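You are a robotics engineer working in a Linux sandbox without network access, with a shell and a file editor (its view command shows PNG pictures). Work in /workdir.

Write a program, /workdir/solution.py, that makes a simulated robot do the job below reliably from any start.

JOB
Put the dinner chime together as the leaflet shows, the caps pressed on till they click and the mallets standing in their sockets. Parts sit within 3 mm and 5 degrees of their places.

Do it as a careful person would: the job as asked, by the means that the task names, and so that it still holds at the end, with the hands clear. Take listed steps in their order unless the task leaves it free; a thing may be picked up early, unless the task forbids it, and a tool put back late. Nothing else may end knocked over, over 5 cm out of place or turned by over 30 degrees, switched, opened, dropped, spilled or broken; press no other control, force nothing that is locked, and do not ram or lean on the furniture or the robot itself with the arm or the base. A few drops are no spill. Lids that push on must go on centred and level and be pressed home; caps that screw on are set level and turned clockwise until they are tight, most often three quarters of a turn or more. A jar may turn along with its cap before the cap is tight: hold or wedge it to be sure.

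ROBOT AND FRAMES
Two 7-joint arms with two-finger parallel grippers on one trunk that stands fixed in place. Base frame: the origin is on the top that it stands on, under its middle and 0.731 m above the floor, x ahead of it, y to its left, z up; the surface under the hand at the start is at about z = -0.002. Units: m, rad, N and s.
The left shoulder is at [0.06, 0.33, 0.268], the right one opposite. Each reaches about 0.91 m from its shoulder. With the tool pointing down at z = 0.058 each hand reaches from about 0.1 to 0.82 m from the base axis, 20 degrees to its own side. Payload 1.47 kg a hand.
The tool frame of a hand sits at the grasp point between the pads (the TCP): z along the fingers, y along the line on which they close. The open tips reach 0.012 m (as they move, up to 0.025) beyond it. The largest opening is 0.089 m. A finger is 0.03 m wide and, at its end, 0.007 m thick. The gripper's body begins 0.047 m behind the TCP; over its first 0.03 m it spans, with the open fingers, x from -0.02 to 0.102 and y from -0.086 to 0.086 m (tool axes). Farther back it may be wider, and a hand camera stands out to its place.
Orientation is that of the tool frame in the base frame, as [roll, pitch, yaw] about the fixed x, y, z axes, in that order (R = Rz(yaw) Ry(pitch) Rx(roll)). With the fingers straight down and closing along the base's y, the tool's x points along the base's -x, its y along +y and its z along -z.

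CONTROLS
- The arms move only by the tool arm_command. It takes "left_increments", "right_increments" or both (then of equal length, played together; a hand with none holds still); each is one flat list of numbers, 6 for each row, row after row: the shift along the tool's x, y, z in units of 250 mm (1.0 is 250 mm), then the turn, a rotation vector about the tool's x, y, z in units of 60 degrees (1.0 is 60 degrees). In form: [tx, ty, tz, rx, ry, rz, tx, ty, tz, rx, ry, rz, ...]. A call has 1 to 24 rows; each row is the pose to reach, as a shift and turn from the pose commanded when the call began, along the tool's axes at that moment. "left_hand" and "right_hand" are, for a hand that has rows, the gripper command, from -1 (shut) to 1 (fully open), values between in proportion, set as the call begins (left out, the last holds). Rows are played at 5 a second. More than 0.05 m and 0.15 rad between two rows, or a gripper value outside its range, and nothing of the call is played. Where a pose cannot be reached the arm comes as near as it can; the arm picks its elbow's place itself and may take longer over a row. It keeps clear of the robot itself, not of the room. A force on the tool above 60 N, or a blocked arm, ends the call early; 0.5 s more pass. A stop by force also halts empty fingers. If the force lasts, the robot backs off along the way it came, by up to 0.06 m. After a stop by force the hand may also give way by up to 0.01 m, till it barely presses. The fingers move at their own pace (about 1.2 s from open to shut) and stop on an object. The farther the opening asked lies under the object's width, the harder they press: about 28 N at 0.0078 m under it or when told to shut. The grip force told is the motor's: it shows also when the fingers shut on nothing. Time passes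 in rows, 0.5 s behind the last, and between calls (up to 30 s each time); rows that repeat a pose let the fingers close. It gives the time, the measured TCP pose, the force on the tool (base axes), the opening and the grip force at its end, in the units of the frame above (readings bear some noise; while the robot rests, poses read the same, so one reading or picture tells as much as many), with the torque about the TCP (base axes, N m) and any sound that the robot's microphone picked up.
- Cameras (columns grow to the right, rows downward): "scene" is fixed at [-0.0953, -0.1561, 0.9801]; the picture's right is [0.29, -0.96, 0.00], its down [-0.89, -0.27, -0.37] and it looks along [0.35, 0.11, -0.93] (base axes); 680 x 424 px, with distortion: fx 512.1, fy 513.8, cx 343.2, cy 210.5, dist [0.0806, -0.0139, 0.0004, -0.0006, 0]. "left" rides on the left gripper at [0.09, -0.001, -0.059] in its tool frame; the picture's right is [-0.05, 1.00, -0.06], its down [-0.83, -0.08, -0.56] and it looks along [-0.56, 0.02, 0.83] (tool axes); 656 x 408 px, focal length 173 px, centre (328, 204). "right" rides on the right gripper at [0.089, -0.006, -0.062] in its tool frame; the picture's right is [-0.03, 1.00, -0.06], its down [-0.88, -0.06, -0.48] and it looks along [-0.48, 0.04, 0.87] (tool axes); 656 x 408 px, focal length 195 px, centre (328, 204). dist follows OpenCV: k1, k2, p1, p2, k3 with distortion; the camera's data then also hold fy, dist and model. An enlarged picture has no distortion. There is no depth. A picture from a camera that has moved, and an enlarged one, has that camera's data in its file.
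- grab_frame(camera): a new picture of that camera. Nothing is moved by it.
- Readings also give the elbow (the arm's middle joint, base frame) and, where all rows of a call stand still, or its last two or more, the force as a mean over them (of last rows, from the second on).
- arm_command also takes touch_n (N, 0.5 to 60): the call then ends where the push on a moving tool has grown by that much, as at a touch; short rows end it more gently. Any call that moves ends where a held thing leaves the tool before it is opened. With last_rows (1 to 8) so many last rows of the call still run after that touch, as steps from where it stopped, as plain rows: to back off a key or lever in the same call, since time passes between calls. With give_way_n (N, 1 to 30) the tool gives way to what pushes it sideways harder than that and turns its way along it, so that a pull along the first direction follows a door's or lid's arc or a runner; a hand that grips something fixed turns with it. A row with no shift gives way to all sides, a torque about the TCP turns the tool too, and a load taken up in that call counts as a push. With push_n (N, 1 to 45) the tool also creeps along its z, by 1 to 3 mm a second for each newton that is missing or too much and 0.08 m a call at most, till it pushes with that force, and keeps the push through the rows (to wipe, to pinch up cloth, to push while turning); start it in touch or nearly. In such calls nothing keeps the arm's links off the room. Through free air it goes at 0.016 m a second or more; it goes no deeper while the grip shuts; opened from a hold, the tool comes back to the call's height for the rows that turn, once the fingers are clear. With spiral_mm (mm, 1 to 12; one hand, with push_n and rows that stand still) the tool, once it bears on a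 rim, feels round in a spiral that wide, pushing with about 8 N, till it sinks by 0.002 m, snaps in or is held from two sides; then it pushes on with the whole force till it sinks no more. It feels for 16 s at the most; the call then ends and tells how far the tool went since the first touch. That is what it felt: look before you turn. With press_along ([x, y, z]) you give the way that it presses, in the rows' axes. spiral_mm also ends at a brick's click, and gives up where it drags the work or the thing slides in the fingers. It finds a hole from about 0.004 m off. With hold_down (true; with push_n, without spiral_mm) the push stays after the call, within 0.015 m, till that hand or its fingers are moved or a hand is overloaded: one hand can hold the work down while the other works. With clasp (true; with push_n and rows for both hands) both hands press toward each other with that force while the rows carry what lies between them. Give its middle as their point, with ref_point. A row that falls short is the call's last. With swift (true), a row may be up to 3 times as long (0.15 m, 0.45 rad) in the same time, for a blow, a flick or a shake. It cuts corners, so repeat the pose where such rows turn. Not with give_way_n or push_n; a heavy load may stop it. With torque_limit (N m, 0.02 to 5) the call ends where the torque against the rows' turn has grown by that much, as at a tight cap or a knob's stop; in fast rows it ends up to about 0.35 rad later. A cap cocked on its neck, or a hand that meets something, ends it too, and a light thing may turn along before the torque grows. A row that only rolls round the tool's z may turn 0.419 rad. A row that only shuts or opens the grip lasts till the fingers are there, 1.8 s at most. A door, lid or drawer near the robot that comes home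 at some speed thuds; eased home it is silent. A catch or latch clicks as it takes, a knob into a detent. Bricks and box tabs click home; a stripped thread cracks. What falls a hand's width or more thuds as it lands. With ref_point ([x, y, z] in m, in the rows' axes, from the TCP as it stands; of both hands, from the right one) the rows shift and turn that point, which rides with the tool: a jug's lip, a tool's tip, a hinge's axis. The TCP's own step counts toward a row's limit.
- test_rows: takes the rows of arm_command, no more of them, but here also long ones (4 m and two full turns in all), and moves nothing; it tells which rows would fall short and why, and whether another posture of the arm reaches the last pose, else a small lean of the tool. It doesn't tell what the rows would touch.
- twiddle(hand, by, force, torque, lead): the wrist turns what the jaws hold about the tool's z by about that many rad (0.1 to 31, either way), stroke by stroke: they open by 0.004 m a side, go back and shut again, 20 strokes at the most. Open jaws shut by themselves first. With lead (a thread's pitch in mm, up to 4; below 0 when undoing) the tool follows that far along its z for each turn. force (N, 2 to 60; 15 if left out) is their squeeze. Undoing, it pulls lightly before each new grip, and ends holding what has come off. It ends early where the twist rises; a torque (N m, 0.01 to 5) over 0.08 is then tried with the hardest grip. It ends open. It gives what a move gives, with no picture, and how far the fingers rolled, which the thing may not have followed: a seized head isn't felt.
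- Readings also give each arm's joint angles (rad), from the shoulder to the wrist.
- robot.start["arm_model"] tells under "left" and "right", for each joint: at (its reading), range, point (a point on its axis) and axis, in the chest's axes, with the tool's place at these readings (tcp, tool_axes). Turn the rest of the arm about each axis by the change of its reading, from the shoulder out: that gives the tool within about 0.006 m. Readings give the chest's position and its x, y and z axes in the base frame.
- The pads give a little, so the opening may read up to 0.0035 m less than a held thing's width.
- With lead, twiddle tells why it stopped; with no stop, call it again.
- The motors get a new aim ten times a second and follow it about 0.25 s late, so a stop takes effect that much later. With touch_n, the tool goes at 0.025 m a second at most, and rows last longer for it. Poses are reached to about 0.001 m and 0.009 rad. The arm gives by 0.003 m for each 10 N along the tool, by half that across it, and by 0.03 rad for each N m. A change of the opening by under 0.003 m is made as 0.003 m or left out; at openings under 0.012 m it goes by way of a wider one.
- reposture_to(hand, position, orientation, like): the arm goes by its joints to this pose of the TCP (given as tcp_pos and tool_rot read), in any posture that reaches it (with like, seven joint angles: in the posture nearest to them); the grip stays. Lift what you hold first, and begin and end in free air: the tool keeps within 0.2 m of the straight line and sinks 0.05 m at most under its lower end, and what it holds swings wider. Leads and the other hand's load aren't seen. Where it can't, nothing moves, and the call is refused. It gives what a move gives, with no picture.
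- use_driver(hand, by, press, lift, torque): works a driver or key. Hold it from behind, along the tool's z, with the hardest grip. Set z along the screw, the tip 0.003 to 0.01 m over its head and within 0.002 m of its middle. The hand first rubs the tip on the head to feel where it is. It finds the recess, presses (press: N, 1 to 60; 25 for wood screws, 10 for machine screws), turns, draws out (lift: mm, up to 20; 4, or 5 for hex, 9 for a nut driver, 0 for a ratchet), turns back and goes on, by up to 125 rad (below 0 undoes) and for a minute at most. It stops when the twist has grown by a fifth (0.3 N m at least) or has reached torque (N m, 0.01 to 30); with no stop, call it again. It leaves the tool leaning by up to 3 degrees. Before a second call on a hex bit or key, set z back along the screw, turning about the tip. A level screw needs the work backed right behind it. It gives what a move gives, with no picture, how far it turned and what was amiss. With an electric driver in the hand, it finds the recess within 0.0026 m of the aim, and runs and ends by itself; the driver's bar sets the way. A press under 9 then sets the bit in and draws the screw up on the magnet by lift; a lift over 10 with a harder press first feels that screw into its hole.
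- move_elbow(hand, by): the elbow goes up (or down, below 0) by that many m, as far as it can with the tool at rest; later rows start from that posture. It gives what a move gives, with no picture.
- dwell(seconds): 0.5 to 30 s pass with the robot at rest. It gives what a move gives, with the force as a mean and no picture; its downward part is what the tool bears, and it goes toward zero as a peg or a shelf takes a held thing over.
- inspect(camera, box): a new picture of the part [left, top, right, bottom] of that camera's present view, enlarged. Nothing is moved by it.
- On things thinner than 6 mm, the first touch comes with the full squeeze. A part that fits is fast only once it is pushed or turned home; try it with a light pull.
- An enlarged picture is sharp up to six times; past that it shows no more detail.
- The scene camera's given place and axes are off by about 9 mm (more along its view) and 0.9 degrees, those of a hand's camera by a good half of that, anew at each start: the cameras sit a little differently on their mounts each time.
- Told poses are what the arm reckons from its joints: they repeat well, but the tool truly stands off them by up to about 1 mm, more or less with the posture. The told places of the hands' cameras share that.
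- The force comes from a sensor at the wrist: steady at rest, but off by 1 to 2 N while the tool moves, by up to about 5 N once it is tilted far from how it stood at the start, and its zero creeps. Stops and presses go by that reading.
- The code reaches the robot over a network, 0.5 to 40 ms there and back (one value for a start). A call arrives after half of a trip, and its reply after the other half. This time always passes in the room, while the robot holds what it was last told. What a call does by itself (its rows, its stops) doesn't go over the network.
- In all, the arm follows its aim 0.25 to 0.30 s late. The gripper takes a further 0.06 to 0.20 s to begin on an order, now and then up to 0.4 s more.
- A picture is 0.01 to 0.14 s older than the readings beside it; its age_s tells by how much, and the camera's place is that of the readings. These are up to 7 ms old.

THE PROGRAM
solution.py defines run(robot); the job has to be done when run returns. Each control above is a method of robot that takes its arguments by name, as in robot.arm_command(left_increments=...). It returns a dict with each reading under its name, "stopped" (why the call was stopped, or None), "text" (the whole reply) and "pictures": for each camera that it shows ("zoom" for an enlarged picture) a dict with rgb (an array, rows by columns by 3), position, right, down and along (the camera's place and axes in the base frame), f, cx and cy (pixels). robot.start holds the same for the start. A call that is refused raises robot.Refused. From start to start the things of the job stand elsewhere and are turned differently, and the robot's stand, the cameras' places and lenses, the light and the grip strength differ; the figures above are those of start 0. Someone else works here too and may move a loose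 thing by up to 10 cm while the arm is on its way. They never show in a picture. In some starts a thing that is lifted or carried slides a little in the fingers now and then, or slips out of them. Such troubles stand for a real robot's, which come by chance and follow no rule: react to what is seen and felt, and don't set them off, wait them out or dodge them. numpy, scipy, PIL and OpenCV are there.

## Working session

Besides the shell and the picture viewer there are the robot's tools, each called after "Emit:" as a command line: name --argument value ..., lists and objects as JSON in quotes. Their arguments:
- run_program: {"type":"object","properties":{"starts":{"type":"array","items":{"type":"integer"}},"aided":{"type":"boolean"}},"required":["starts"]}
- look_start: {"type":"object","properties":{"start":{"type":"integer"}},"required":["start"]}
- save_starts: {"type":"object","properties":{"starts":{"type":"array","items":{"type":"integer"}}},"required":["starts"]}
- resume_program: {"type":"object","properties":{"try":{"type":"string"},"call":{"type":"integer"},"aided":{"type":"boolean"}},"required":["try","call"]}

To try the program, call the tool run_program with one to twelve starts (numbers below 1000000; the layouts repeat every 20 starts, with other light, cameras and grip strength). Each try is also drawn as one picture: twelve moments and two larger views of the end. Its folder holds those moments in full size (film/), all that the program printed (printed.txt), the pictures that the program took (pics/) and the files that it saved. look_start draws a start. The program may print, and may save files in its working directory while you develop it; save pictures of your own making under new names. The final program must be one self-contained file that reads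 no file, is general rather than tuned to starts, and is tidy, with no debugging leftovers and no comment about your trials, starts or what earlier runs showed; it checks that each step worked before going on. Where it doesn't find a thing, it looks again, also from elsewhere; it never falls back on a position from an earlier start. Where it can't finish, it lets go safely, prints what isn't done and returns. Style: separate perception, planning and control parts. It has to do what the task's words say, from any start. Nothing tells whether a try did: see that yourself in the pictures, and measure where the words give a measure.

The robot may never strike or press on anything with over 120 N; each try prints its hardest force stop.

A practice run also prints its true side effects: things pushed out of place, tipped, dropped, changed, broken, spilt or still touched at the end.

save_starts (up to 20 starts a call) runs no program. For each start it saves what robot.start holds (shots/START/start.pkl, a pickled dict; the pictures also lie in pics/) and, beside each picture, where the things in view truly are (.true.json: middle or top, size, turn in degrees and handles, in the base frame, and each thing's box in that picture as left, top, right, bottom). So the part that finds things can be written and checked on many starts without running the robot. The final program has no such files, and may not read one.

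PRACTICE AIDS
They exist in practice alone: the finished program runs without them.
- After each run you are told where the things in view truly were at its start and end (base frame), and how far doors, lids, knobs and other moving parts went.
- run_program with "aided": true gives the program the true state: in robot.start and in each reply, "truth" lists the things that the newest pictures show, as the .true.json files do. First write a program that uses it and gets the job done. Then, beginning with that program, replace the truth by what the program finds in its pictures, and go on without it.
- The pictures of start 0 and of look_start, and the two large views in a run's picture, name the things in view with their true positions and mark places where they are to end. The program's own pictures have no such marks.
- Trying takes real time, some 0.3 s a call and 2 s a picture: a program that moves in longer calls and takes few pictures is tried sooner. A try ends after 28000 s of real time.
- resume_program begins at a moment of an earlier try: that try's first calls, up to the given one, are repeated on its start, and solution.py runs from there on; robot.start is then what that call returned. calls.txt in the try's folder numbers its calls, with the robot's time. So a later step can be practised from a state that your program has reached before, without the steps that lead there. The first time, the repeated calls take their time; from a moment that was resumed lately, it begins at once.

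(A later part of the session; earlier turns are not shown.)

View /workdir/dev/m0.png

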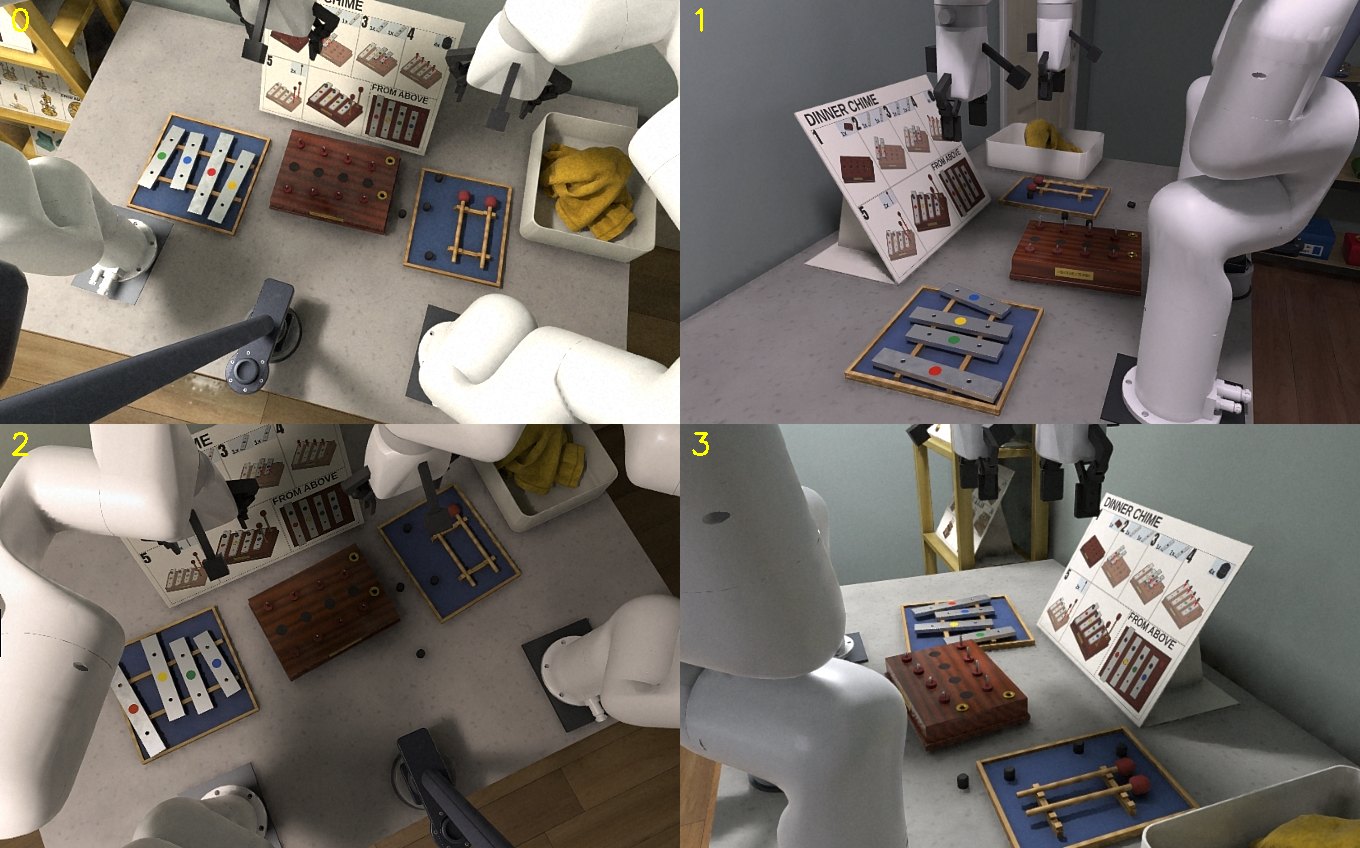

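View /workdir/dev/m1.png

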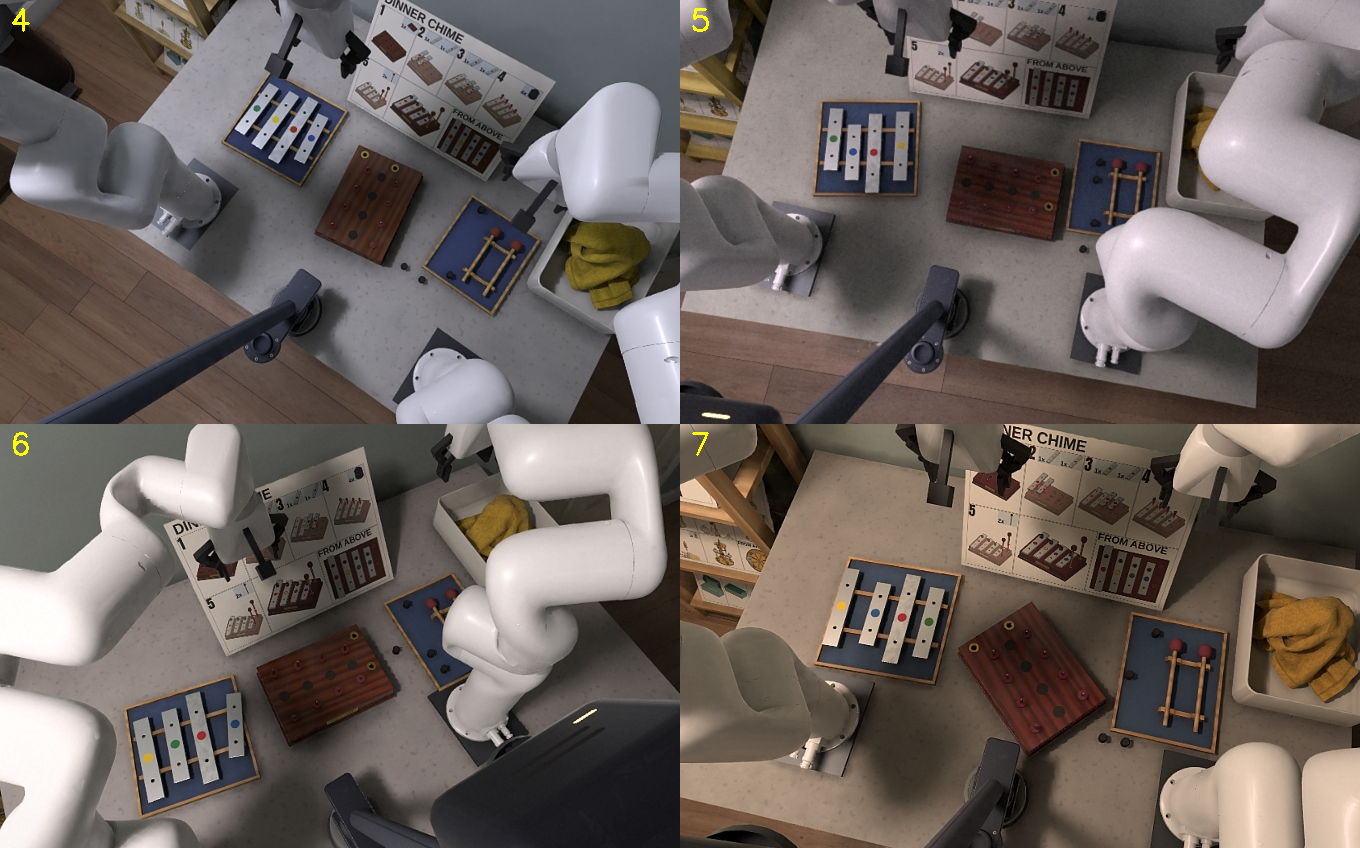

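View /workdir/dev/m2.png

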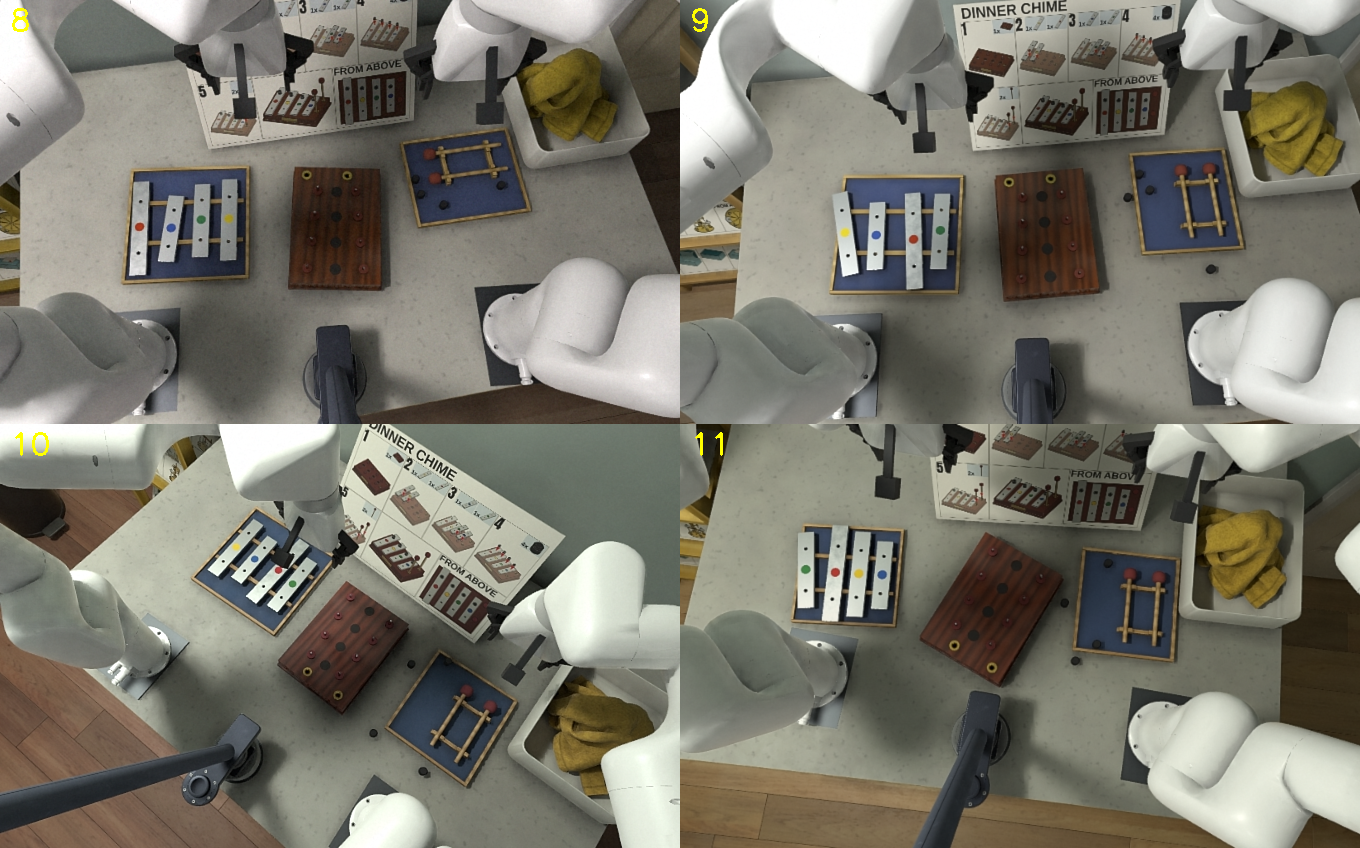

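View /workdir/dev/m3.png

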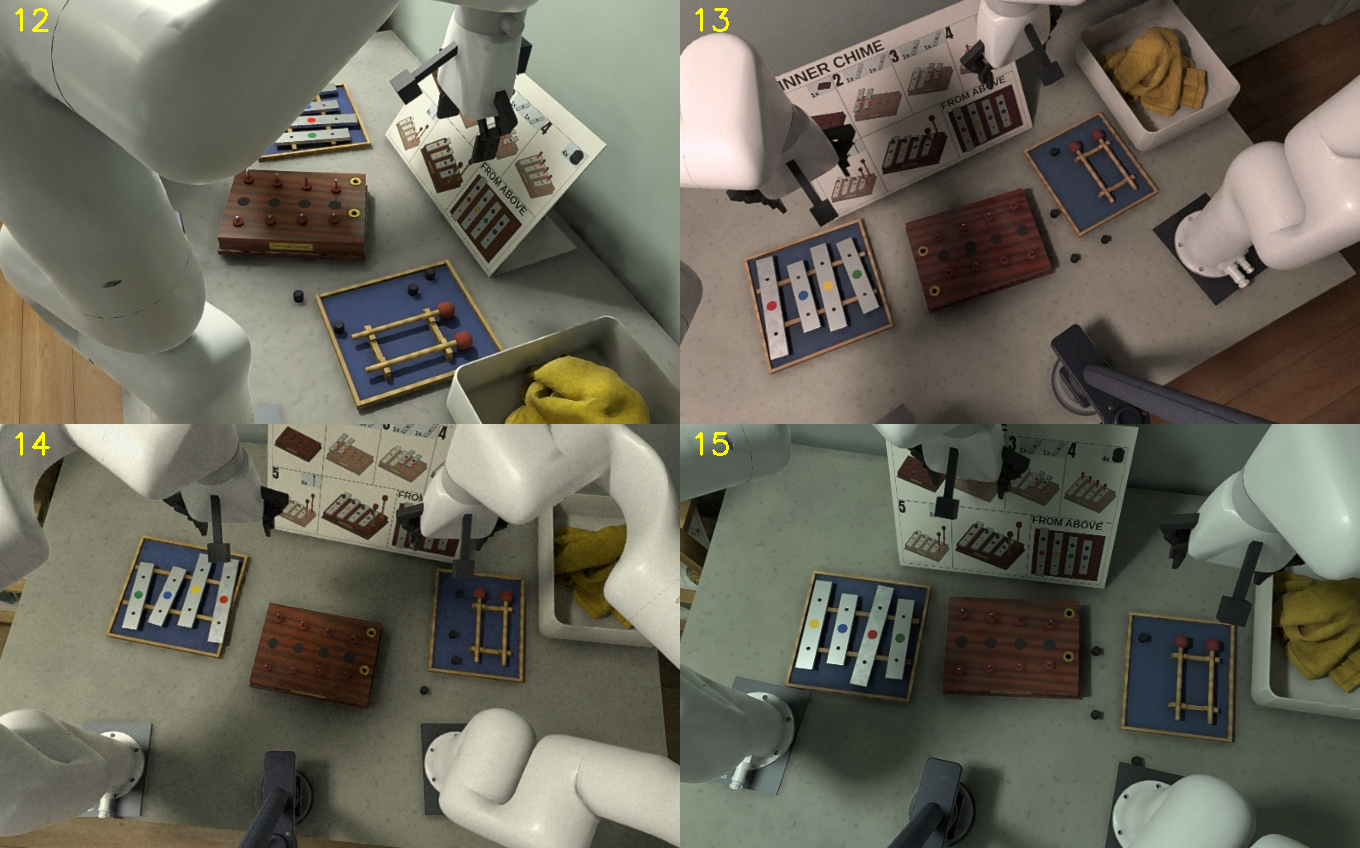

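```bash
cd /workdir && python3 -c "
import json,os,pickle
for s in range(20):
    if not os.path.exists(f'shots/{s}'): continue
    if not os.path.exists(f'shots/{s}/start.pkl'): continue
    T={}
    for c in ['scene','left','right']:
        for t in json.load(open(f'shots/{s}/pics/000_{c}.true.json'))['things']:
            T[(t['name'],tuple(t['centre']))]=t
    d=pickle.load(open(f'shots/{s}/start.pkl','rb'))
    print('==',s, 'f',d['pictures']['left']['f'],d['pictures']['right']['f'])
    for k,t in sorted(T.items()):
        if t['name'] in('chime box','leaflet','red spot tone bar','blue spot tone bar'):
            print('  ',t['name'][:10],t['centre'],t.get('size'),t.get('yaw'),t.get('tilt'),t.get('foot_top_z'))
    print('   caps',[(t['centre'],t['tilt']) for k,t in T.items() if t['name']=='bar cap'],[t['size'] for k,t in T.items() if t['name']=='bar cap'][0])
    print('   mal',[(t['centre'],t['yaw']) for k,t in T.items() if t['name']=='chime mallet'],[t['size'] for k,t in T.items() if t['name']=='chime mallet'][0])
    print('   other',set(k[0] for k in T)-{'chime box','leaflet','red spot tone bar','blue spot tone bar','bar cap','chime mallet','green spot tone bar','yellow spot tone bar','bar tray','mallet tray','clothes basket','yellow t-shirt'})
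"
```

```text
== 0 f 172.6 195.3
   blue spot  [0.272, 0.289, 0.014] [0.03, 0.132, 0.008] -85.0 0 [0.01, 0.018]
   chime box [0.324, -0.02, 0.031] [0.24, 0.175, 0.066] -86.0 0 [-0.002, 0.064]
   leaflet [0.538, 0.011, 0.118] [0.374, 0.192, 0.24] -89.0 0 [-0.002, 0.238]
   red spot t [0.263, 0.231, 0.014] [0.03, 0.187, 0.008] 92.0 0 [0.01, 0.018]
   caps [([0.301, -0.168, 0.005], 0), ([0.23, -0.241, 0.011], 0), ([0.329, -0.212, 0.011], 0), ([0.399, -0.219, 0.011], 0)] [0.016, 0.016, 0.015]
   mal [([0.307, -0.283, 0.017], -85.0), ([0.311, -0.337, 0.017], -85.0)] [0.024, 0.024, 0.152]
   other set()
== 1 f 180.5 193.8
   blue spot  [0.391, 0.238, 0.016] [0.03, 0.132, 0.009] -102.0 0 [0.012, 0.02]
   chime box [0.258, 0.034, 0.036] [0.241, 0.176, 0.076] -173.0 0 [-0.002, 0.074]
   leaflet [0.65, 0.017, 0.149] [0.418, 0.211, 0.302] -91.0 0 [-0.002, 0.3]
   red spot t [0.367, 0.414, 0.016] [0.03, 0.188, 0.009] -92.0 0 [0.012, 0.02]
   caps [([0.204, -0.286, 0.006], 89), ([0.278, -0.142, 0.006], 0), ([0.341, -0.162, 0.006], 0), ([0.454, -0.237, 0.012], 0)] [0.016, 0.016, 0.017]
   mal [([0.388, -0.276, 0.018], -90.0), ([0.388, -0.33, 0.018], -90.0)] [0.024, 0.024, 0.175]
   other set()
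== 2 f 186.9 170.9
   blue spot  [0.324, 0.256, 0.009] [0.028, 0.126, 0.008] 99.0 0 [0.005, 0.013]
   chime box [0.338, 0.044, 0.026] [0.23, 0.168, 0.068] -84.0 0 [-0.008, 0.061]
   leaflet [0.557, 0.107, 0.117] [0.399, 0.179, 0.249] -88.0 0 [-0.008, 0.241]
   red spot t [0.304, 0.413, 0.009] [0.028, 0.179, 0.008] -80.0 0 [0.005, 0.013]
   caps [([0.198, -0.088, 0.0], 0), ([0.314, -0.169, 0.006], 0), ([0.329, -0.106, 0.0], 0), ([0.429, -0.166, 0.006], 0)] [0.015, 0.015, 0.015]
   mal [([0.352, -0.219, 0.011], -81.0), ([0.359, -0.27, 0.011], -81.0)] [0.023, 0.023, 0.158]
   other set()
== 3 f 188.0 207.1
   blue spot  [0.369, 0.375, 0.014] [0.029, 0.132, 0.008] -96.0 0 [0.01, 0.018]
   chime box [0.255, 0.074, 0.031] [0.24, 0.175, 0.073] -85.0 0 [-0.006, 0.068]
   leaflet [0.602, 0.081, 0.134] [0.408, 0.196, 0.279] -91.0 0 [-0.006, 0.273]
   red spot t [0.355, 0.43, 0.014] [0.029, 0.187, 0.008] -83.0 0 [0.01, 0.018]
   caps [([0.385, -0.139, 0.008], 0), ([0.271, -0.153, 0.008], 0), ([0.209, -0.136, 0.002], 0), ([0.44, -0.168, 0.008], 0)] [0.016, 0.016, 0.016]
   mal [([0.347, -0.205, 0.014], -92.0), ([0.346, -0.239, 0.014], -93.0)] [0.024, 0.024, 0.17]
   other set()
== 4 f 170.1 183.7
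   blue spot  [0.326, 0.197, 0.017] [0.027, 0.123, 0.007] -81.0 0 [0.013, 0.02]
   chime box [0.275, 0.001, 0.03] [0.223, 0.163, 0.06] 9.0 0 [0.0, 0.06]
   leaflet [0.552, 0.008, 0.114] [0.373, 0.18, 0.229] -88.0 0 [0.0, 0.229]
   red spot t [0.32, 0.243, 0.017] [0.027, 0.174, 0.007] 95.0 0 [0.013, 0.02]
   caps [([0.203, -0.184, 0.007], 0), ([0.205, -0.137, 0.007], 0), ([0.245, -0.227, 0.012], 0), ([0.405, -0.207, 0.012], 0)] [0.015, 0.015, 0.013]
   mal [([0.318, -0.256, 0.018], -91.0), ([0.317, -0.307, 0.018], -91.0)] [0.022, 0.022, 0.14]
   other set()
== 5 f 165.3 202.1
   blue spot  [0.276, 0.263, 0.006] [0.027, 0.122, 0.007] 104.0 0 [0.002, 0.009]
   chime box [0.263, -0.069, 0.021] [0.223, 0.163, 0.062] -88.0 0 [-0.01, 0.052]
   leaflet [0.54, -0.002, 0.107] [0.394, 0.171, 0.233] -86.0 0 [-0.01, 0.223]
   red spot t [0.285, 0.221, 0.006] [0.027, 0.174, 0.007] 103.0 0 [0.002, 0.009]
   caps [([0.243, -0.259, 0.003], 0), ([0.185, -0.248, -0.003], 0), ([0.335, -0.246, 0.003], 0), ([0.373, -0.245, 0.003], 0)] [0.015, 0.015, 0.014]
   mal [([0.316, -0.285, 0.008], -86.0), ([0.319, -0.335, 0.008], -86.0)] [0.022, 0.022, 0.143]
   other set()
== 6 f 195.3 178.8
   blue spot  [0.291, 0.109, 0.01] [0.03, 0.133, 0.009] 67.0 0 [0.006, 0.014]
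   chime box [0.274, -0.091, 0.029] [0.243, 0.177, 0.074] -95.0 0 [-0.008, 0.066]
   leaflet [0.541, -0.16, 0.126] [0.43, 0.212, 0.27] -93.0 0 [-0.008, 0.261]
   red spot t [0.304, 0.176, 0.01] [0.03, 0.189, 0.009] 78.0 0 [0.006, 0.014]
   caps [([0.171, -0.329, 0.006], 0), ([0.216, -0.327, 0.006], 0), ([0.264, -0.268, 0.0], 0), ([0.347, -0.352, 0.006], 0)] [0.016, 0.016, 0.016]
   mal [([0.244, -0.393, 0.011], -94.0), ([0.24, -0.448, 0.011], -94.0)] [0.024, 0.024, 0.172]
   other set()
== 7 f 179.5 177.3
   blue spot  [0.265, 0.302, 0.01] [0.028, 0.127, 0.008] 93.0 0 [0.006, 0.014]
   chime box [0.211, -0.009, 0.028] [0.231, 0.169, 0.071] 48.0 0 [-0.007, 0.064]
   leaflet [0.495, -0.025, 0.124] [0.399, 0.184, 0.262] -91.0 0 [-0.007, 0.255]
   red spot t [0.268, 0.25, 0.01] [0.028, 0.18, 0.008] 93.0 0 [0.006, 0.014]
   caps [([0.136, -0.196, 0.001], 0), ([0.257, -0.183, 0.006], 0), ([0.135, -0.157, 0.001], 0), ([0.348, -0.217, 0.006], 0)] [0.015, 0.015, 0.016]
   mal [([0.26, -0.256, 0.012], -90.0), ([0.261, -0.308, 0.012], -90.0)] [0.023, 0.023, 0.163]
   other set()
== 8 f 206.3 169.8
   blue spot  [0.284, 0.279, 0.016] [0.028, 0.126, 0.008] 83.0 0 [0.012, 0.02]
   chime box [0.265, -0.021, 0.033] [0.23, 0.168, 0.066] -5.0 0 [0.0, 0.066]
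   leaflet [0.561, 0.02, 0.13] [0.411, 0.189, 0.26] -85.0 0 [0.0, 0.26]
   red spot t [0.29, 0.336, 0.016] [0.028, 0.179, 0.008] -90.0 0 [0.012, 0.02]
   caps [([0.323, -0.188, 0.013], 0), ([0.355, -0.181, 0.013], 0), ([0.332, -0.343, 0.013], 0), ([0.299, -0.228, 0.013], 0)] [0.015, 0.015, 0.015]
   mal [([0.357, -0.282, 0.019], 5.0), ([0.409, -0.278, 0.019], 5.0)] [0.023, 0.023, 0.153]
   other set()
== 9 f 178.5 172.9
   blue spot  [0.282, 0.279, 0.011] [0.029, 0.13, 0.007] 91.0 0 [0.007, 0.014]
   chime box [0.275, -0.032, 0.026] [0.236, 0.172, 0.062] 3.0 0 [-0.005, 0.057]
   leaflet [0.555, -0.082, 0.122] [0.378, 0.185, 0.254] -87.0 0 [-0.005, 0.248]
   red spot t [0.271, 0.21, 0.011] [0.029, 0.184, 0.007] 93.0 0 [0.007, 0.014]
   caps [([0.343, -0.191, 0.002], 0), ([0.198, -0.327, 0.002], 0), ([0.353, -0.233, 0.007], 0), ([0.387, -0.217, 0.007], 0)] [0.015, 0.015, 0.014]
   mal [([0.327, -0.296, 0.014], -89.0), ([0.328, -0.349, 0.014], -89.0)] [0.023, 0.023, 0.143]
   other set()
== 10 f 184.8 167.4
   blue spot  [0.401, 0.269, 0.013] [0.033, 0.146, 0.008] 90.0 0 [0.009, 0.017]
   chime box [0.342, -0.046, 0.029] [0.266, 0.194, 0.07] 177.0 0 [-0.006, 0.064]
   leaflet [0.65, -0.066, 0.132] [0.479, 0.196, 0.275] -95.0 0 [-0.006, 0.269]
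   red spot t [0.411, 0.201, 0.013] [0.033, 0.207, 0.008] -93.0 0 [0.009, 0.017]
   caps [([0.213, -0.216, 0.002], 0), ([0.207, -0.347, 0.002], 0), ([0.399, -0.2, 0.002], 0), ([0.451, -0.267, 0.008], 0)] [0.017, 0.017, 0.016]
   mal [([0.343, -0.334, 0.016], -91.0), ([0.341, -0.394, 0.016], -91.0)] [0.026, 0.026, 0.162]
   other set()
== 11 f 175.2 189.2
   blue spot  [0.267, 0.242, 0.017] [0.03, 0.135, 0.007] -83.0 0 [0.014, 0.021]
   chime box [0.24, 0.022, 0.031] [0.245, 0.179, 0.063] 159.0 0 [0.0, 0.063]
   leaflet [0.51, -0.027, 0.129] [0.407, 0.168, 0.259] -83.0 0 [0.0, 0.259]
   red spot t [0.256, 0.33, 0.017] [0.03, 0.191, 0.007] -83.0 0 [0.014, 0.021]
   caps [([0.278, -0.113, 0.007], 0), ([0.207, -0.185, 0.013], 0), ([0.169, -0.15, 0.007], 0), ([0.369, -0.184, 0.013], 0)] [0.016, 0.016, 0.014]
   mal [([0.291, -0.231, 0.02], -87.0), ([0.294, -0.286, 0.02], -87.0)] [0.024, 0.024, 0.145]
   other set()
== 12 f 167.5 175.9
   blue spot  [0.366, 0.352, 0.014] [0.03, 0.133, 0.008] 82.0 0 [0.01, 0.018]
   chime box [0.258, 0.053, 0.03] [0.242, 0.176, 0.069] -22.0 0 [-0.005, 0.064]
   leaflet [0.591, 0.035, 0.112] [0.399, 0.173, 0.234] -88.0 0 [-0.005, 0.23]
   red spot t [0.36, 0.303, 0.014] [0.03, 0.188, 0.008] 77.0 0 [0.01, 0.018]
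   caps [([0.214, -0.108, 0.003], 0), ([0.254, -0.186, 0.009], 0), ([0.384, -0.158, 0.009], 0), ([0.422, -0.139, 0.009], 0)] [0.016, 0.016, 0.015]
   mal [([0.344, -0.212, 0.015], -90.0), ([0.344, -0.267, 0.015], -90.0)] [0.024, 0.024, 0.159]
   other set()
== 13 f 186.7 204.3
   blue spot  [0.385, 0.312, 0.015] [0.028, 0.124, 0.007] 77.0 0 [0.012, 0.019]
   chime box [0.287, 0.021, 0.028] [0.227, 0.165, 0.061] 74.0 0 [-0.002, 0.059]
   leaflet [0.557, -0.011, 0.118] [0.415, 0.191, 0.241] -97.0 0 [-0.002, 0.238]
   red spot t [0.399, 0.364, 0.015] [0.028, 0.176, 0.007] 73.0 0 [0.012, 0.019]
   caps [([0.267, -0.133, 0.004], 0), ([0.173, -0.18, 0.004], 0), ([0.176, -0.112, 0.004], 0), ([0.368, -0.207, 0.01], 0)] [0.015, 0.015, 0.014]
   mal [([0.291, -0.238, 0.016], -95.0), ([0.287, -0.289, 0.016], -95.0)] [0.022, 0.022, 0.142]
   other set()
== 14 f 173.3 205.8
   blue spot  [0.404, 0.257, 0.013] [0.03, 0.133, 0.008] 73.0 0 [0.009, 0.017]
   chime box [0.276, -0.057, 0.029] [0.243, 0.177, 0.07] -101.0 0 [-0.006, 0.064]
   leaflet [0.632, -0.173, 0.129] [0.436, 0.203, 0.27] -102.0 0 [-0.006, 0.264]
   red spot t [0.395, 0.14, 0.013] [0.03, 0.189, 0.008] -97.0 0 [0.009, 0.017]
   caps [([0.325, -0.338, 0.007], 0), ([0.207, -0.273, 0.001], 0), ([0.269, -0.339, 0.007], 0), ([0.416, -0.358, 0.007], 0)] [0.016, 0.016, 0.016]
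   mal [([0.344, -0.39, 0.013], -97.0), ([0.337, -0.444, 0.013], -97.0)] [0.024, 0.024, 0.163]
   other set()
== 15 f 196.5 208.1
   blue spot  [0.255, 0.24, 0.014] [0.028, 0.126, 0.007] 96.0 0 [0.011, 0.018]
   chime box [0.287, -0.051, 0.029] [0.23, 0.168, 0.063] -79.0 0 [-0.003, 0.06]
   leaflet [0.505, 0.007, 0.126] [0.368, 0.184, 0.258] -84.0 0 [-0.003, 0.256]
   red spot t [0.256, 0.187, 0.014] [0.028, 0.179, 0.007] -89.0 0 [0.011, 0.018]
   caps [([0.207, -0.211, 0.004], 0), ([0.315, -0.192, 0.004], 0), ([0.147, -0.29, 0.004], 0), ([0.355, -0.266, 0.01], 0)] [0.015, 0.015, 0.014]
   mal [([0.298, -0.335, 0.016], -84.0), ([0.303, -0.386, 0.016], -84.0)] [0.023, 0.023, 0.145]
   other set()
== 16 f 171.6 171.7
   blue spot  [0.268, 0.265, 0.015] [0.028, 0.126, 0.007] 88.0 0 [0.011, 0.019]
   chime box [0.179, 0.064, 0.031] [0.229, 0.167, 0.065] 106.0 0 [-0.002, 0.064]
   leaflet [0.501, 0.074, 0.134] [0.404, 0.183, 0.271] -92.0 0 [-0.002, 0.269]
   red spot t [0.248, 0.313, 0.015] [0.028, 0.178, 0.007] 88.0 0 [0.011, 0.019]
   caps [([0.091, -0.21, 0.006], 0), ([0.097, -0.128, 0.006], 0), ([0.268, -0.16, 0.011], 0), ([0.339, -0.186, 0.011], 0)] [0.015, 0.015, 0.015]
   mal [([0.236, -0.215, 0.017], -101.0), ([0.236, -0.249, 0.017], -104.0)] [0.022, 0.022, 0.152]
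   other set()
== 18 f 186.2 195.2
   blue spot  [0.351, 0.288, 0.01] [0.033, 0.15, 0.009] -98.0 0 [0.006, 0.014]
   chime box [0.281, -0.009, 0.03] [0.272, 0.199, 0.077] -167.0 0 [-0.009, 0.068]
   leaflet [0.603, 0.0, 0.133] [0.451, 0.191, 0.283] -85.0 0 [-0.009, 0.274]
   red spot t [0.356, 0.339, 0.01] [0.033, 0.212, 0.009] 84.0 0 [0.006, 0.014]
   caps [([0.31, -0.393, 0.006], 0), ([0.254, -0.312, 0.0], 0), ([0.228, -0.194, 0.0], 0), ([0.303, -0.255, 0.006], 0)] [0.018, 0.018, 0.017]
   mal [([0.39, -0.337, 0.013], 5.0), ([0.452, -0.331, 0.013], 5.0)] [0.027, 0.027, 0.178]
   other set()
== 19 f 184.2 186.2
   blue spot  [0.411, 0.252, 0.011] [0.032, 0.141, 0.009] -94.0 0 [0.006, 0.015]
   chime box [0.272, -0.062, 0.029] [0.257, 0.187, 0.077] 6.0 0 [-0.01, 0.067]
   leaflet [0.625, -0.207, 0.14] [0.455, 0.205, 0.298] -89.0 0 [-0.01, 0.289]
   red spot t [0.421, 0.198, 0.011] [0.032, 0.2, 0.009] -98.0 0 [0.006, 0.015]
   caps [([0.338, -0.285, 0.005], 0), ([0.279, -0.422, 0.005], 0), ([0.256, -0.489, 0.005], 0), ([0.306, -0.275, 0.005], 0)] [0.017, 0.017, 0.017]
   mal [([0.346, -0.394, 0.011], -4.0), ([0.404, -0.398, 0.011], -4.0)] [0.025, 0.025, 0.178]
   other set()
```

```bash
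cd /workdir && cat > dev/lib0.py <<'EOF'
import numpy as np, cv2, pickle, json
from scipy.spatial.transform import Rotation as Rot

def down(yaw=0.0):
    # yaw: heading of the camera's look direction (tool -x) in the base frame
    return Rot.from_euler('z', yaw).as_matrix() @ np.diag([-1., 1., -1.])

class Arm:
    def __init__(s, robot, side):
        s.robot, s.side = robot, side
        s.take(robot.start)
        s.cp, s.cR = s.p.copy(), s.R.copy()
    def take(s, r):
        s.r = r
        if s.side + '_tcp_pos' in r:
            s.p = np.array(r[s.side + '_tcp_pos'], float)
            s.R = Rot.from_euler('xyz', r[s.side + '_tool_rot']).as_matrix()
    def move(s, p=None, R=None, hand=None, step=0.045, hold=0, **kw):
        p = s.cp if p is None else np.array(p, float)
        R = s.cR if R is None else R
        while True:
            d = s.cR.T @ (p - s.cp); w = Rot.from_matrix(s.cR.T @ R).as_rotvec()
            n = max(1, int(np.ceil(max(np.linalg.norm(d) / step, np.linalg.norm(w) / 0.14))))
            m = min(n, 24 - hold)
            rows = [np.r_[d * k / n / 0.25, w * k / n / (np.pi / 3)] for k in list(range(1, m + 1)) + [m] * hold]
            a = {s.side + '_increments': [float(x) for x in np.ravel(rows)]}
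            if hand is not None: a[s.side + '_hand'] = hand
            r = s.robot.arm_command(**a, **kw)
            s.take(r)
            s.cp = s.cp + s.cR @ d * m / n; s.cR = s.cR @ Rot.from_rotvec(w * m / n).as_matrix()
            if r['stopped']:
                s.cp, s.cR = s.p.copy(), s.R.copy()
                return r
            if m == n: return r
EOF
cat dev/lib0.py > solution.py; cat >> solution.py <<'EOF'

def run(robot):
    L, Rr = Arm(robot, 'left'), Arm(robot, 'right')
    T = robot.start['truth']
    print(T)
    def get(n): return [t for t in T if t['name'] == n]
    box = get('chime box')[0]; leaf = get('leaflet')[0]
    out = []
    def zoom(cam, box):
        r = robot.inspect(camera=cam, box=box); print(r['text'], {k: v for k, v in r['pictures']['zoom'].items() if k != 'rgb'}, list(r.keys()))
    def at(pic, P, k):
        q = np.array(P) - pic['position']; z = q @ pic['along']
        u = pic['cx'] + pic['f'] * (q @ pic['right']) / z; v = pic['cy'] + pic['f'] * (q @ pic['down']) / z
        u = np.clip(u, 328 / k, 656 - 328 / k); v = np.clip(v, 204 / k, 408 - 204 / k)
        return [int(u - 328 / k), int(v - 204 / k), int(u + 328 / k), int(v + 204 / k)]
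    r = L.move([0.3, 0.28, 0.12], down(0)); print(r['text'], list(r['pictures']))
    r = Rr.move([leaf['centre'][0] - 0.13, leaf['centre'][1], 0.22], down(0)); print(r['text'], list(r['pictures']))
    r = robot.grab_frame(camera='right'); print(r['text'], list(r.keys()))
    pic = r['pictures']['right']
    c = np.array(leaf['centre'])
    for dy in (0.1, -0.1):
        for dx, dz in ((0.04, 0.05), (-0.05, -0.06)):
            zoom('right', at(pic, c + [dx, dy, dz], 3))
    c = np.array(box['centre'])
    r = Rr.move([c[0] + 0.02, c[1], 0.12], down(0))
    pic = robot.grab_frame(camera='right')['pictures']['right']
    zoom('right', at(pic, c, 1.7))
    zoom('right', at(pic, c + [0.05, -0.07, 0.01], 5))
    zoom('right', at(pic, c + [0.05, 0.07, 0.01], 5))
    pic = robot.grab_frame(camera='left')['pictures']['left']
    zoom('left', at(pic, get('blue spot tone bar')[0]['centre'], 2))
    c = np.array(get('bar cap')[2]['centre'])
    r = Rr.move([c[0], c[1], 0.12], down(0))
    pic = robot.grab_frame(camera='right')['pictures']['right']
    zoom('right', at(pic, get('chime mallet')[0]['centre'], 2))
    r = Rr.move([c[0], c[1], 0.06], down(0))
    pic = robot.grab_frame(camera='right')['pictures']['right']
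    zoom('right', at(pic, c, 6))
    r = robot.test_rows(right_increments=[0, 0, -0.2, 0, 0, 0, 0, 0, -0.2, 0, 0, -2.5]); print(r)
EOF
```

```text
(no output)
```

Emit:
run_program --starts '[0]' --aided true

```text
start 0: the program ran to its end; ended at 9 s after 21 calls; force stops 0; side effects: none; picture: runs/003_start0/film.png
truly, at the start (base frame, m): chime box middle [0.324, -0.02, 0.031], turned -86.0 degrees; red spot tone bar middle [0.263, 0.231, 0.014], turned 92.0 degrees; yellow spot tone bar middle [0.248, 0.18, 0.014], turned 87.0 degrees; green spot tone bar middle [0.265, 0.342, 0.014], turned 86.0 degrees; blue spot tone bar middle [0.272, 0.289, 0.014], turned -85.0 degrees; chime mallet middle [0.307, -0.283, 0.017], turned -85.0 degrees; chime mallet middle [0.311, -0.337, 0.017], turned -85.0 degrees; bar cap middle [0.301, -0.168, 0.005], turned -82.0 degrees; bar cap middle [0.23, -0.241, 0.011], turned 49.0 degrees; bar cap middle [0.329, -0.212, 0.011], turned -113.0 degrees; bar cap middle [0.399, -0.219, 0.011], turned 154.0 degrees; leaflet middle [0.538, 0.011, 0.118], turned -89.0 degrees; mallet tray middle [0.313, -0.283, 0.008], turned -85.0 degrees; yellow t-shirt middle [0.468, -0.504, 0.032], its own corners (two of the hem, then the upper outer ends) [[0.459, -0.429, 0.003], [0.471, -0.497, 0.003], [0.378, -0.557, 0.003], [0.538, -0.447, 0.003]], the middle of its top edge [0.452, -0.586, 0.006], 21% lying open; bar tray middle [0.262, 0.257, 0.004], turned -88.0 degrees; clothes basket middle [0.459, -0.502, 0.037], turned -176.0 degrees
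truly, at the end (base frame, m): chime box middle [0.324, -0.02, 0.031], turned -86.0 degrees; red spot tone bar middle [0.263, 0.231, 0.014], turned 92.0 degrees; yellow spot tone bar middle [0.248, 0.18, 0.014], turned 87.0 degrees; green spot tone bar middle [0.265, 0.342, 0.014], turned 86.0 degrees; blue spot tone bar middle [0.272, 0.289, 0.014], turned -85.0 degrees; chime mallet middle [0.307, -0.283, 0.017], turned -85.0 degrees; chime mallet middle [0.311, -0.337, 0.017], turned -85.0 degrees; bar cap middle [0.301, -0.168, 0.005], turned -82.0 degrees; bar cap middle [0.23, -0.241, 0.011], turned 49.0 degrees; bar cap middle [0.329, -0.212, 0.011], turned -113.0 degrees; bar cap middle [0.399, -0.219, 0.011], turned 154.0 degrees; mallet tray middle [0.313, -0.283, 0.008], turned -85.0 degrees; bar tray middle [0.262, 0.257, 0.004], turned -88.0 degrees; leaflet middle [0.538, 0.011, 0.118], turned -89.0 degrees; clothes basket middle [0.459, -0.502, 0.037], turned -176.0 degrees; yellow t-shirt middle [0.468, -0.504, 0.032], its own corners (two of the hem, then the upper outer ends) [[0.459, -0.429, 0.003], [0.471, -0.497, 0.003], [0.378, -0.557, 0.003], [0.538, -0.447, 0.003]], the middle of its top edge [0.452, -0.586, 0.006], 21% lying open
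, -0.02, 0.031], 'size': [0.24, 0.175, 0.066], 'yaw': -86.0, 'tilt': 0, 'foot_top_z': [-0.002, 0.064]}, {'name': 'red spot tone bar', 'centre': [0.263, 0.231, 0.014], 'size': [0.03, 0.187, 0.008], 'yaw': 92.0, 'tilt': 0, 'foot_top_z': [0.01, 0.018]}, {'name': 'yellow spot tone bar', 'centre': [0.248, 0.18, 0.014], 'size': [0.03, 0.165, 0.008], 'yaw': 87.0, 'tilt': 0, 'foot_top_z': [0.01, 0.018]}, {'name': 'green spot tone bar', 'centre': [0.265, 0.342, 0.014], 'size': [0.03, 0.148, 0.008], 'yaw': 86.0, 'tilt': 0, 'foot_top_z': [0.01, 0.018]}, {'name': 'blue spot tone bar', 'centre': [0.272, 0.289, 0.014], 'size': [0.03, 0.132, 0.008], 'yaw': -85.0, 'tilt': 0, 'foot_top_z': [0.01, 0.018]}, {'name': 'chime mallet', 'centre': [0.307, -0.283, 0.017], 'size': [0.024, 0.024, 0.152], 'yaw': -85.0, 'tilt': 90, 'foot_top_z': [0.003, 0.031]}, {'name': 'chime mallet', 'centre': [0.311, -0.337, 0.017], 'size': [0.024, 0.024, 0.152], 'yaw': -85.0, 'tilt': 90, 'foot_top_z': [0.003, 0.031]}, {'name': 'bar cap', 'centre': [0.301, -0.168, 0.005], 'size': [0.016, 0.016, 0.015], 'yaw': -82.0, 'tilt': 0, 'foot_top_z': [-0.002, 0.012]}, {'name': 'bar cap', 'centre': [0.23, -0.241, 0.011], 'size': [0.016, 0.016, 0.015], 'yaw': 49.0, 'tilt': 0, 'foot_top_z': [0.004, 0.018]}, {'name': 'bar cap', 'centre': [0.329, -0.212, 0.011], 'size': [0.016, 0.016, 0.015], 'yaw': -113.0, 'tilt': 0, 'foot_top_z': [0.004, 0.018]}, {'name': 'bar cap', 'centre': [0.399, -0.219, 0.011], 'size': [0.016, 0.016, 0.015], 'yaw': 154.0, 'tilt': 0, 'foot_top_z': [0.004, 0.018]}, {'name': 'mallet tray', 'centre': [0.313, -0.283, 0.008], 'size': [0.187, 0.217, 0.021], 'yaw': -85.0, 'tilt': 0, 'foot_top_z': [-0.002, 0.018]}, {'name': 'bar tray', 'centre': [0.262, 0.257, 0.004], 'size': [0.227, 0.227, 0.012], 'yaw': -88.0,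 'tilt': 0, 'foot_top_z': [-0.002, 0.01]}, {'name': 'leaflet', 'centre': [0.538, 0.011, 0.118], 'size': [0.374, 0.192, 0.24], 'yaw': -89.0, 'tilt': 0, 'foot_top_z': [-0.002, 0.238]}, {'name': 'clothes basket', 'centre': [0.459, -0.502, 0.037], 'size': [0.256, 0.218, 0.078], 'yaw': -176.0, 'tilt': 0, 'foot_top_z': [-0.002, 0.076]}, {'name': 'yellow t-shirt', 'centre': [0.468, -0.504, 0.032], 'corners': [[0.359, -0.557, 0.009], [0.432, -0.601, 0.003], [0.559, -0.431, 0.005], [0.51, -0.405, 0.005]], 'top_z': 0.107, 'own_corners': [[0.459, -0.429, 0.003], [0.471, -0.497, 0.003], [0.378, -0.557, 0.003], [0.538, -0.447, 0.003]], 'lies_open': 0.21, 'neck': [0.452, -0.586, 0.006]}], 'pictures': {}}
```

```bash
cd /workdir && ls -R runs/003_start0; cat runs/003_start0/calls.txt | cut -c1-200; cut -c1-700 runs/003_start0/printed.txt | tail -n +2 | head -60
```

```text
runs/003_start0:
calls.txt
film
film.png
pics
printed.txt
solution.py

runs/003_start0/film:
00_0s.png
01_0s.png
02_0s.png
03_6s.png
04_6s.png
05_6s.png
06_6s.png
07_6s.png
08_6s.png
09_9s.png
10_9s.png
11_9s.png

runs/003_start0/pics:
000_left.json
000_left.png
000_right.json
000_right.png
000_scene.json
000_scene.png
003_right.json
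003_right.png
004_zoom.json
004_zoom.png
005_zoom.json
005_zoom.png
006_zoom.json
006_zoom.png
007_zoom.json
007_zoom.png
010_right.json
010_right.png
011_zoom.json
011_zoom.png
012_zoom.json
012_zoom.png
013_zoom.json
013_zoom.png
014_left.json
014_left.png
015_zoom.json
015_zoom.png
017_right.json
017_right.png
018_zoom.json
018_zoom.png
020_right.json
020_right.png
021_zoom.json
021_zoom.png
1 2.8 s arm_command
2 4.7 s arm_command
3 4.7 s grab_frame
4 4.7 s inspect
5 4.7 s inspect
6 4.8 s inspect
7 4.8 s inspect
8 5.9 s arm_command
9 6.0 s grab_frame
10 6.0 s inspect
11 6.0 s inspect
12 6.0 s inspect
13 6.0 s grab_frame
14 6.0 s inspect
15 7.6 s arm_command
16 7.6 s grab_frame
17 7.6 s inspect
18 8.6 s arm_command
19 8.6 s grab_frame
20 8.6 s inspect
21 8.6 s test_rows
clock: 2.8
left_tcp_pos: [0.3009, 0.2803, 0.1205]
left_tool_rot: [3.141, 0.0, -3.14]
left_contact_force: [0.1, -0.2, 0.0]
left_moment: [0.02, 0.01, 0.0]
left_width: 0.089
left_finger_force: 0.0
left_joint angles: [0.564, -0.717, -0.41, 2.937, -0.339, 0.908, -2.679]
left_elbow: [-0.0609, 0.431, 0.521]
right_tcp_pos: [0.3924, -0.2449, 0.3211]
right_tool_rot: [3.142, 0.0, 3.141]
right_contact_force: [0.0, -0.1, 0.1]
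right_moment: [0.02, 0.01, 0.0]
right_width: 0.089
right_finger_force: 0.1
right_joint angles: [1.11, -0.614, -0.637, 2.199, -0.351, 1.464, -2.538]
right_elbow: [0.028, -0.4638, 0.5318]
left joints allow a turn about the tool's z of: [1.047, -6.283]
chest position: [0.0001, -0.0, 0.2677]
chest axes: [[1.0, 0.0, 0.0], [0.0, 1.0, 0.0], [0.0, 0.0, 1.0]] []
clock: 4.7
left_tcp_pos: [0.3007, 0.2804, 0.1205]
left_tool_rot: [3.141, 0.0, -3.14]
left_contact_force: [0.2, -0.1, 0.0]
left_moment: [0.02, 0.02, 0.0]
left_width: 0.089
left_finger_force: 0.1
left_joint angles: [0.564, -0.717, -0.408, 2.937, -0.339, 0.908, -2.679]
left_elbow: [-0.0609, 0.431, 0.521]
right_tcp_pos: [0.4078, 0.0117, 0.2197]
right_tool_rot: [-3.14, 0.0, 3.14]
right_contact_force: [-0.1, 0.0, 0.0]
right_moment: [0.0, 0.0, 0.0]
right_width: 0.089
right_finger_force: 0.2
right_joint angles: [1.316, 0.08, -0.555, 1.984, 0.047, 1.091, -2.4]
right_elbow: [0.1038, -0.2711, 0.5571]
right joints allow a turn about the tool's z of: [5.411, -0.524]
chest position: [0.0001, -0.0, 0.2677]
chest axes: [[1.0, 0.0001, 0.0], [-0.0001, 1.0, 0.0], [0.0, 0.0, 1.0]] []
taken ['stopped', 'text', 'taken', 'truth', 'pictures']
3.00 times; it has an f, cx and cy of its own {'position': array([0.3182, 0.0057, 0.2822]), 'right': array([0.0319, 0.9975, 0.0623]), 'down': array([ 0.8751, -0.058 ,  0.4805]), 'along': array([ 0.483 ,  0.0391, -0.8748]), 'f': 586.0, 'cx': 58.0, 'cy': -204.0, 'age_s': 0.044} ['stopped', 'text', '3.00 times; it has an f, cx and cy of its own', 'truth', 'pictures']
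3.00 times; it has an f, cx and cy of its own {'position': array([0.3182, 0.0057, 0.2821]), 'right': array([0.0318, 0.9975, 0.0623]), 'down': array([ 0.8751, -0.0579,  0.4804]), 'along': array([ 0.4829,  0.0393, -0.8748]), 'f': 585.1, 'cx': 128.8, 'cy': 132.1, 'age_s': 0.03} ['stopped', 'text', '3.00 times; it has an f, cx and cy of its own', 'truth', 'pictures']
3.00 times; it has an f, cx and cy of its own {'position': array([0.3182, 0.0058, 0.282 ]), 'right': array([0.0316, 0.9975, 0.0624]), 'down': array([ 0.8751, -0.0578,  0.4805]), 'along': array([ 0.483 ,  0.0394, -0.8748]), 'f': 585.1, 'cx': 575.1, 'cy': -203.1, 'age_s': 0.027} ['stopped', 'text', '3.00 times; it has an f, cx and cy of its own', 'truth', 'pictures']
3.00 times; it has an f, cx and cy of its own {'position': array([0.3182, 0.0058, 0.2819]), 'right': array([0.0315, 0.9975, 0.0624]), 'down': array([ 0.8751, -0.0578,  0.4805]), 'along': array([ 0.483 ,  0.0395, -0.8748]), 'f': 585.1, 'cx': 548.2, 'cy': 108.1, 'age_s': 0.047} ['stopped', 'text', '3.00 times; it has an f, cx and cy of its own', 'truth', 'pictures']
1.70 times; it has an f, cx and cy of its own {'position': array([ 0.2538, -0.0264,  0.1818]), 'right': array([0.0315, 0.9974, 0.0636]), 'down': array([ 0.8745, -0.0583,  0.4816]), 'along': array([ 0.484 ,  0.0405, -0.8741]), 'f': 332.0, 'cx': 331.4, 'cy': 227.8, 'age_s': 0.032} ['stopped', 'text', '1.70 times; it has an f, cx and cy of its own', 'truth', 'pictures']
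5.01 times; it has an f, cx and cy of its own {'position': array([ 0.2538, -0.0265,  0.1818]), 'right': array([0.0315, 0.9974, 0.0636]), 'down': array([ 0.8745, -0.0583,  0.4815]), 'along': array([ 0.4839,  0.0404, -0.8742]), 'f': 978.2, 'cx': 706.1, 'cy': -18.8, 'age_s': 0.052} ['stopped', 'text', '5.01 times; it has an f, cx and cy of its own', 'truth', 'pictures']
4.98 times; it has an f, cx and cy of its own {'position': array([ 0.2538, -0.0265,  0.1818]), 'right': array([0.0315, 0.9974, 0.0636]), 'down': array([ 0.8746, -0.0583,  0.4814]), 'along': array([ 0.4838,  0.0404, -0.8742]), 'f': 972.0, 'cx': -42.7, 'cy': 34.8, 'age_s': 0.039} ['stopped', 'text', '4.98 times; it has an f, cx and cy of its own', 'truth', 'pictures']
2.00 times; it has an f, cx and cy of its own {'position': array([0.2115, 0.2781, 0.1795]), 'right': array([0.0483, 0.997 , 0.0595]), 'down': array([ 0.8271, -0.0732,  0.5572]), 'along': array([ 0.5599,  0.0224, -0.8282]), 'f': 345.3, 'cx': 322.0, 'cy': 292.0, 'age_s': 0.027} ['stopped', 'text', '2.00 times; it has an f, cx and cy of its own', 'truth', 'pictures']
2.00 times; it has an f, cx and cy of its own {'position': array([ 0.2383, -0.2182,  0.1816]), 'right': array([0.0314, 0.9972, 0.0671]), 'down': array([ 0.8746, -0.0599,  0.4811]), 'along': array([ 0.4839,  0.0436, -0.874 ]), 'f': 390.7, 'cx': 494.0, 'cy': 240.0, 'age_s': 0.042} ['stopped', 'text', '2.00 times; it has an f, cx and cy of its own', 'truth', 'pictures']
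5.97 times; it has an f, cx and cy of its own {'position': array([ 0.2394, -0.2187,  0.1224]), 'right': array([0.0325, 0.9975, 0.0626]), 'down': array([ 0.8757, -0.0586,  0.4792]), 'along': array([ 0.4816,  0.0393, -0.8755]), 'f': 1165.0, 'cx': 310.1, 'cy': 1.2, 'age_s': 0.026} ['stopped', 'text', '5.97 times; it has an f, cx and cy of its own', 'truth', 'pictures']
{'stopped': None, 'text': 'right hand would fall short: row 2 (row 2: joint 2, 7 at its end (1 is at the shoulder); short by 0.002 m and 1.222 rad; another posture of the arm reaches the last pose)', 'right hand would fall short': 'row 2 (row 2: joint 2, 7 at its end (1 is at the shoulder); short by 0.002 m and 1.222 rad; another posture of the arm reaches the last pose)', 'truth': [{'name': 'chime box', 'centre': [0.324, -0.02, 0.031], 'size': [0.24, 0.175, 0.066], 'yaw': -86.0, 'tilt': 0, 'foot_top_z': [-0.002, 0.064]}, {'name': 'red spot tone bar', 'centre': [0.263, 0.231, 0.014], 'size': [0.03, 0.187, 0.008], 'yaw': 92.0, 'tilt': 0, 'foot_top_z': [0.01, 0.018]}, {'name': 'yellow spot ton
```

```bash
cd /workdir && cat > dev/mont.py <<'EOF'
import sys, cv2, numpy as np
out, cols, scale = sys.argv[1], int(sys.argv[2]), float(sys.argv[3])
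ims = []
for p in sys.argv[4:]:
    flip = p.endswith('!'); im = cv2.imread(p.rstrip('!'))
    if flip: im = im[::-1, ::-1]
    ims.append(cv2.resize(im, (int(656 * scale), int(408 * scale)), interpolation=cv2.INTER_AREA))
while len(ims) % cols: ims.append(ims[0] * 0)
cv2.imwrite(out, np.vstack([np.hstack(ims[k:k + cols]) for k in range(0, len(ims), cols)]))
EOF
P=runs/003_start0/pics; python3 dev/mont.py dev/a.png 2 1 $P/004_zoom.png! $P/006_zoom.png! $P/005_zoom.png! $P/007_zoom.png!; python3 dev/mont.py dev/b.png 2 1 $P/011_zoom.png $P/012_zoom.png $P/013_zoom.png $P/015_zoom.png $P/018_zoom.png $P/021_zoom.png
```

```text
(no output)
```

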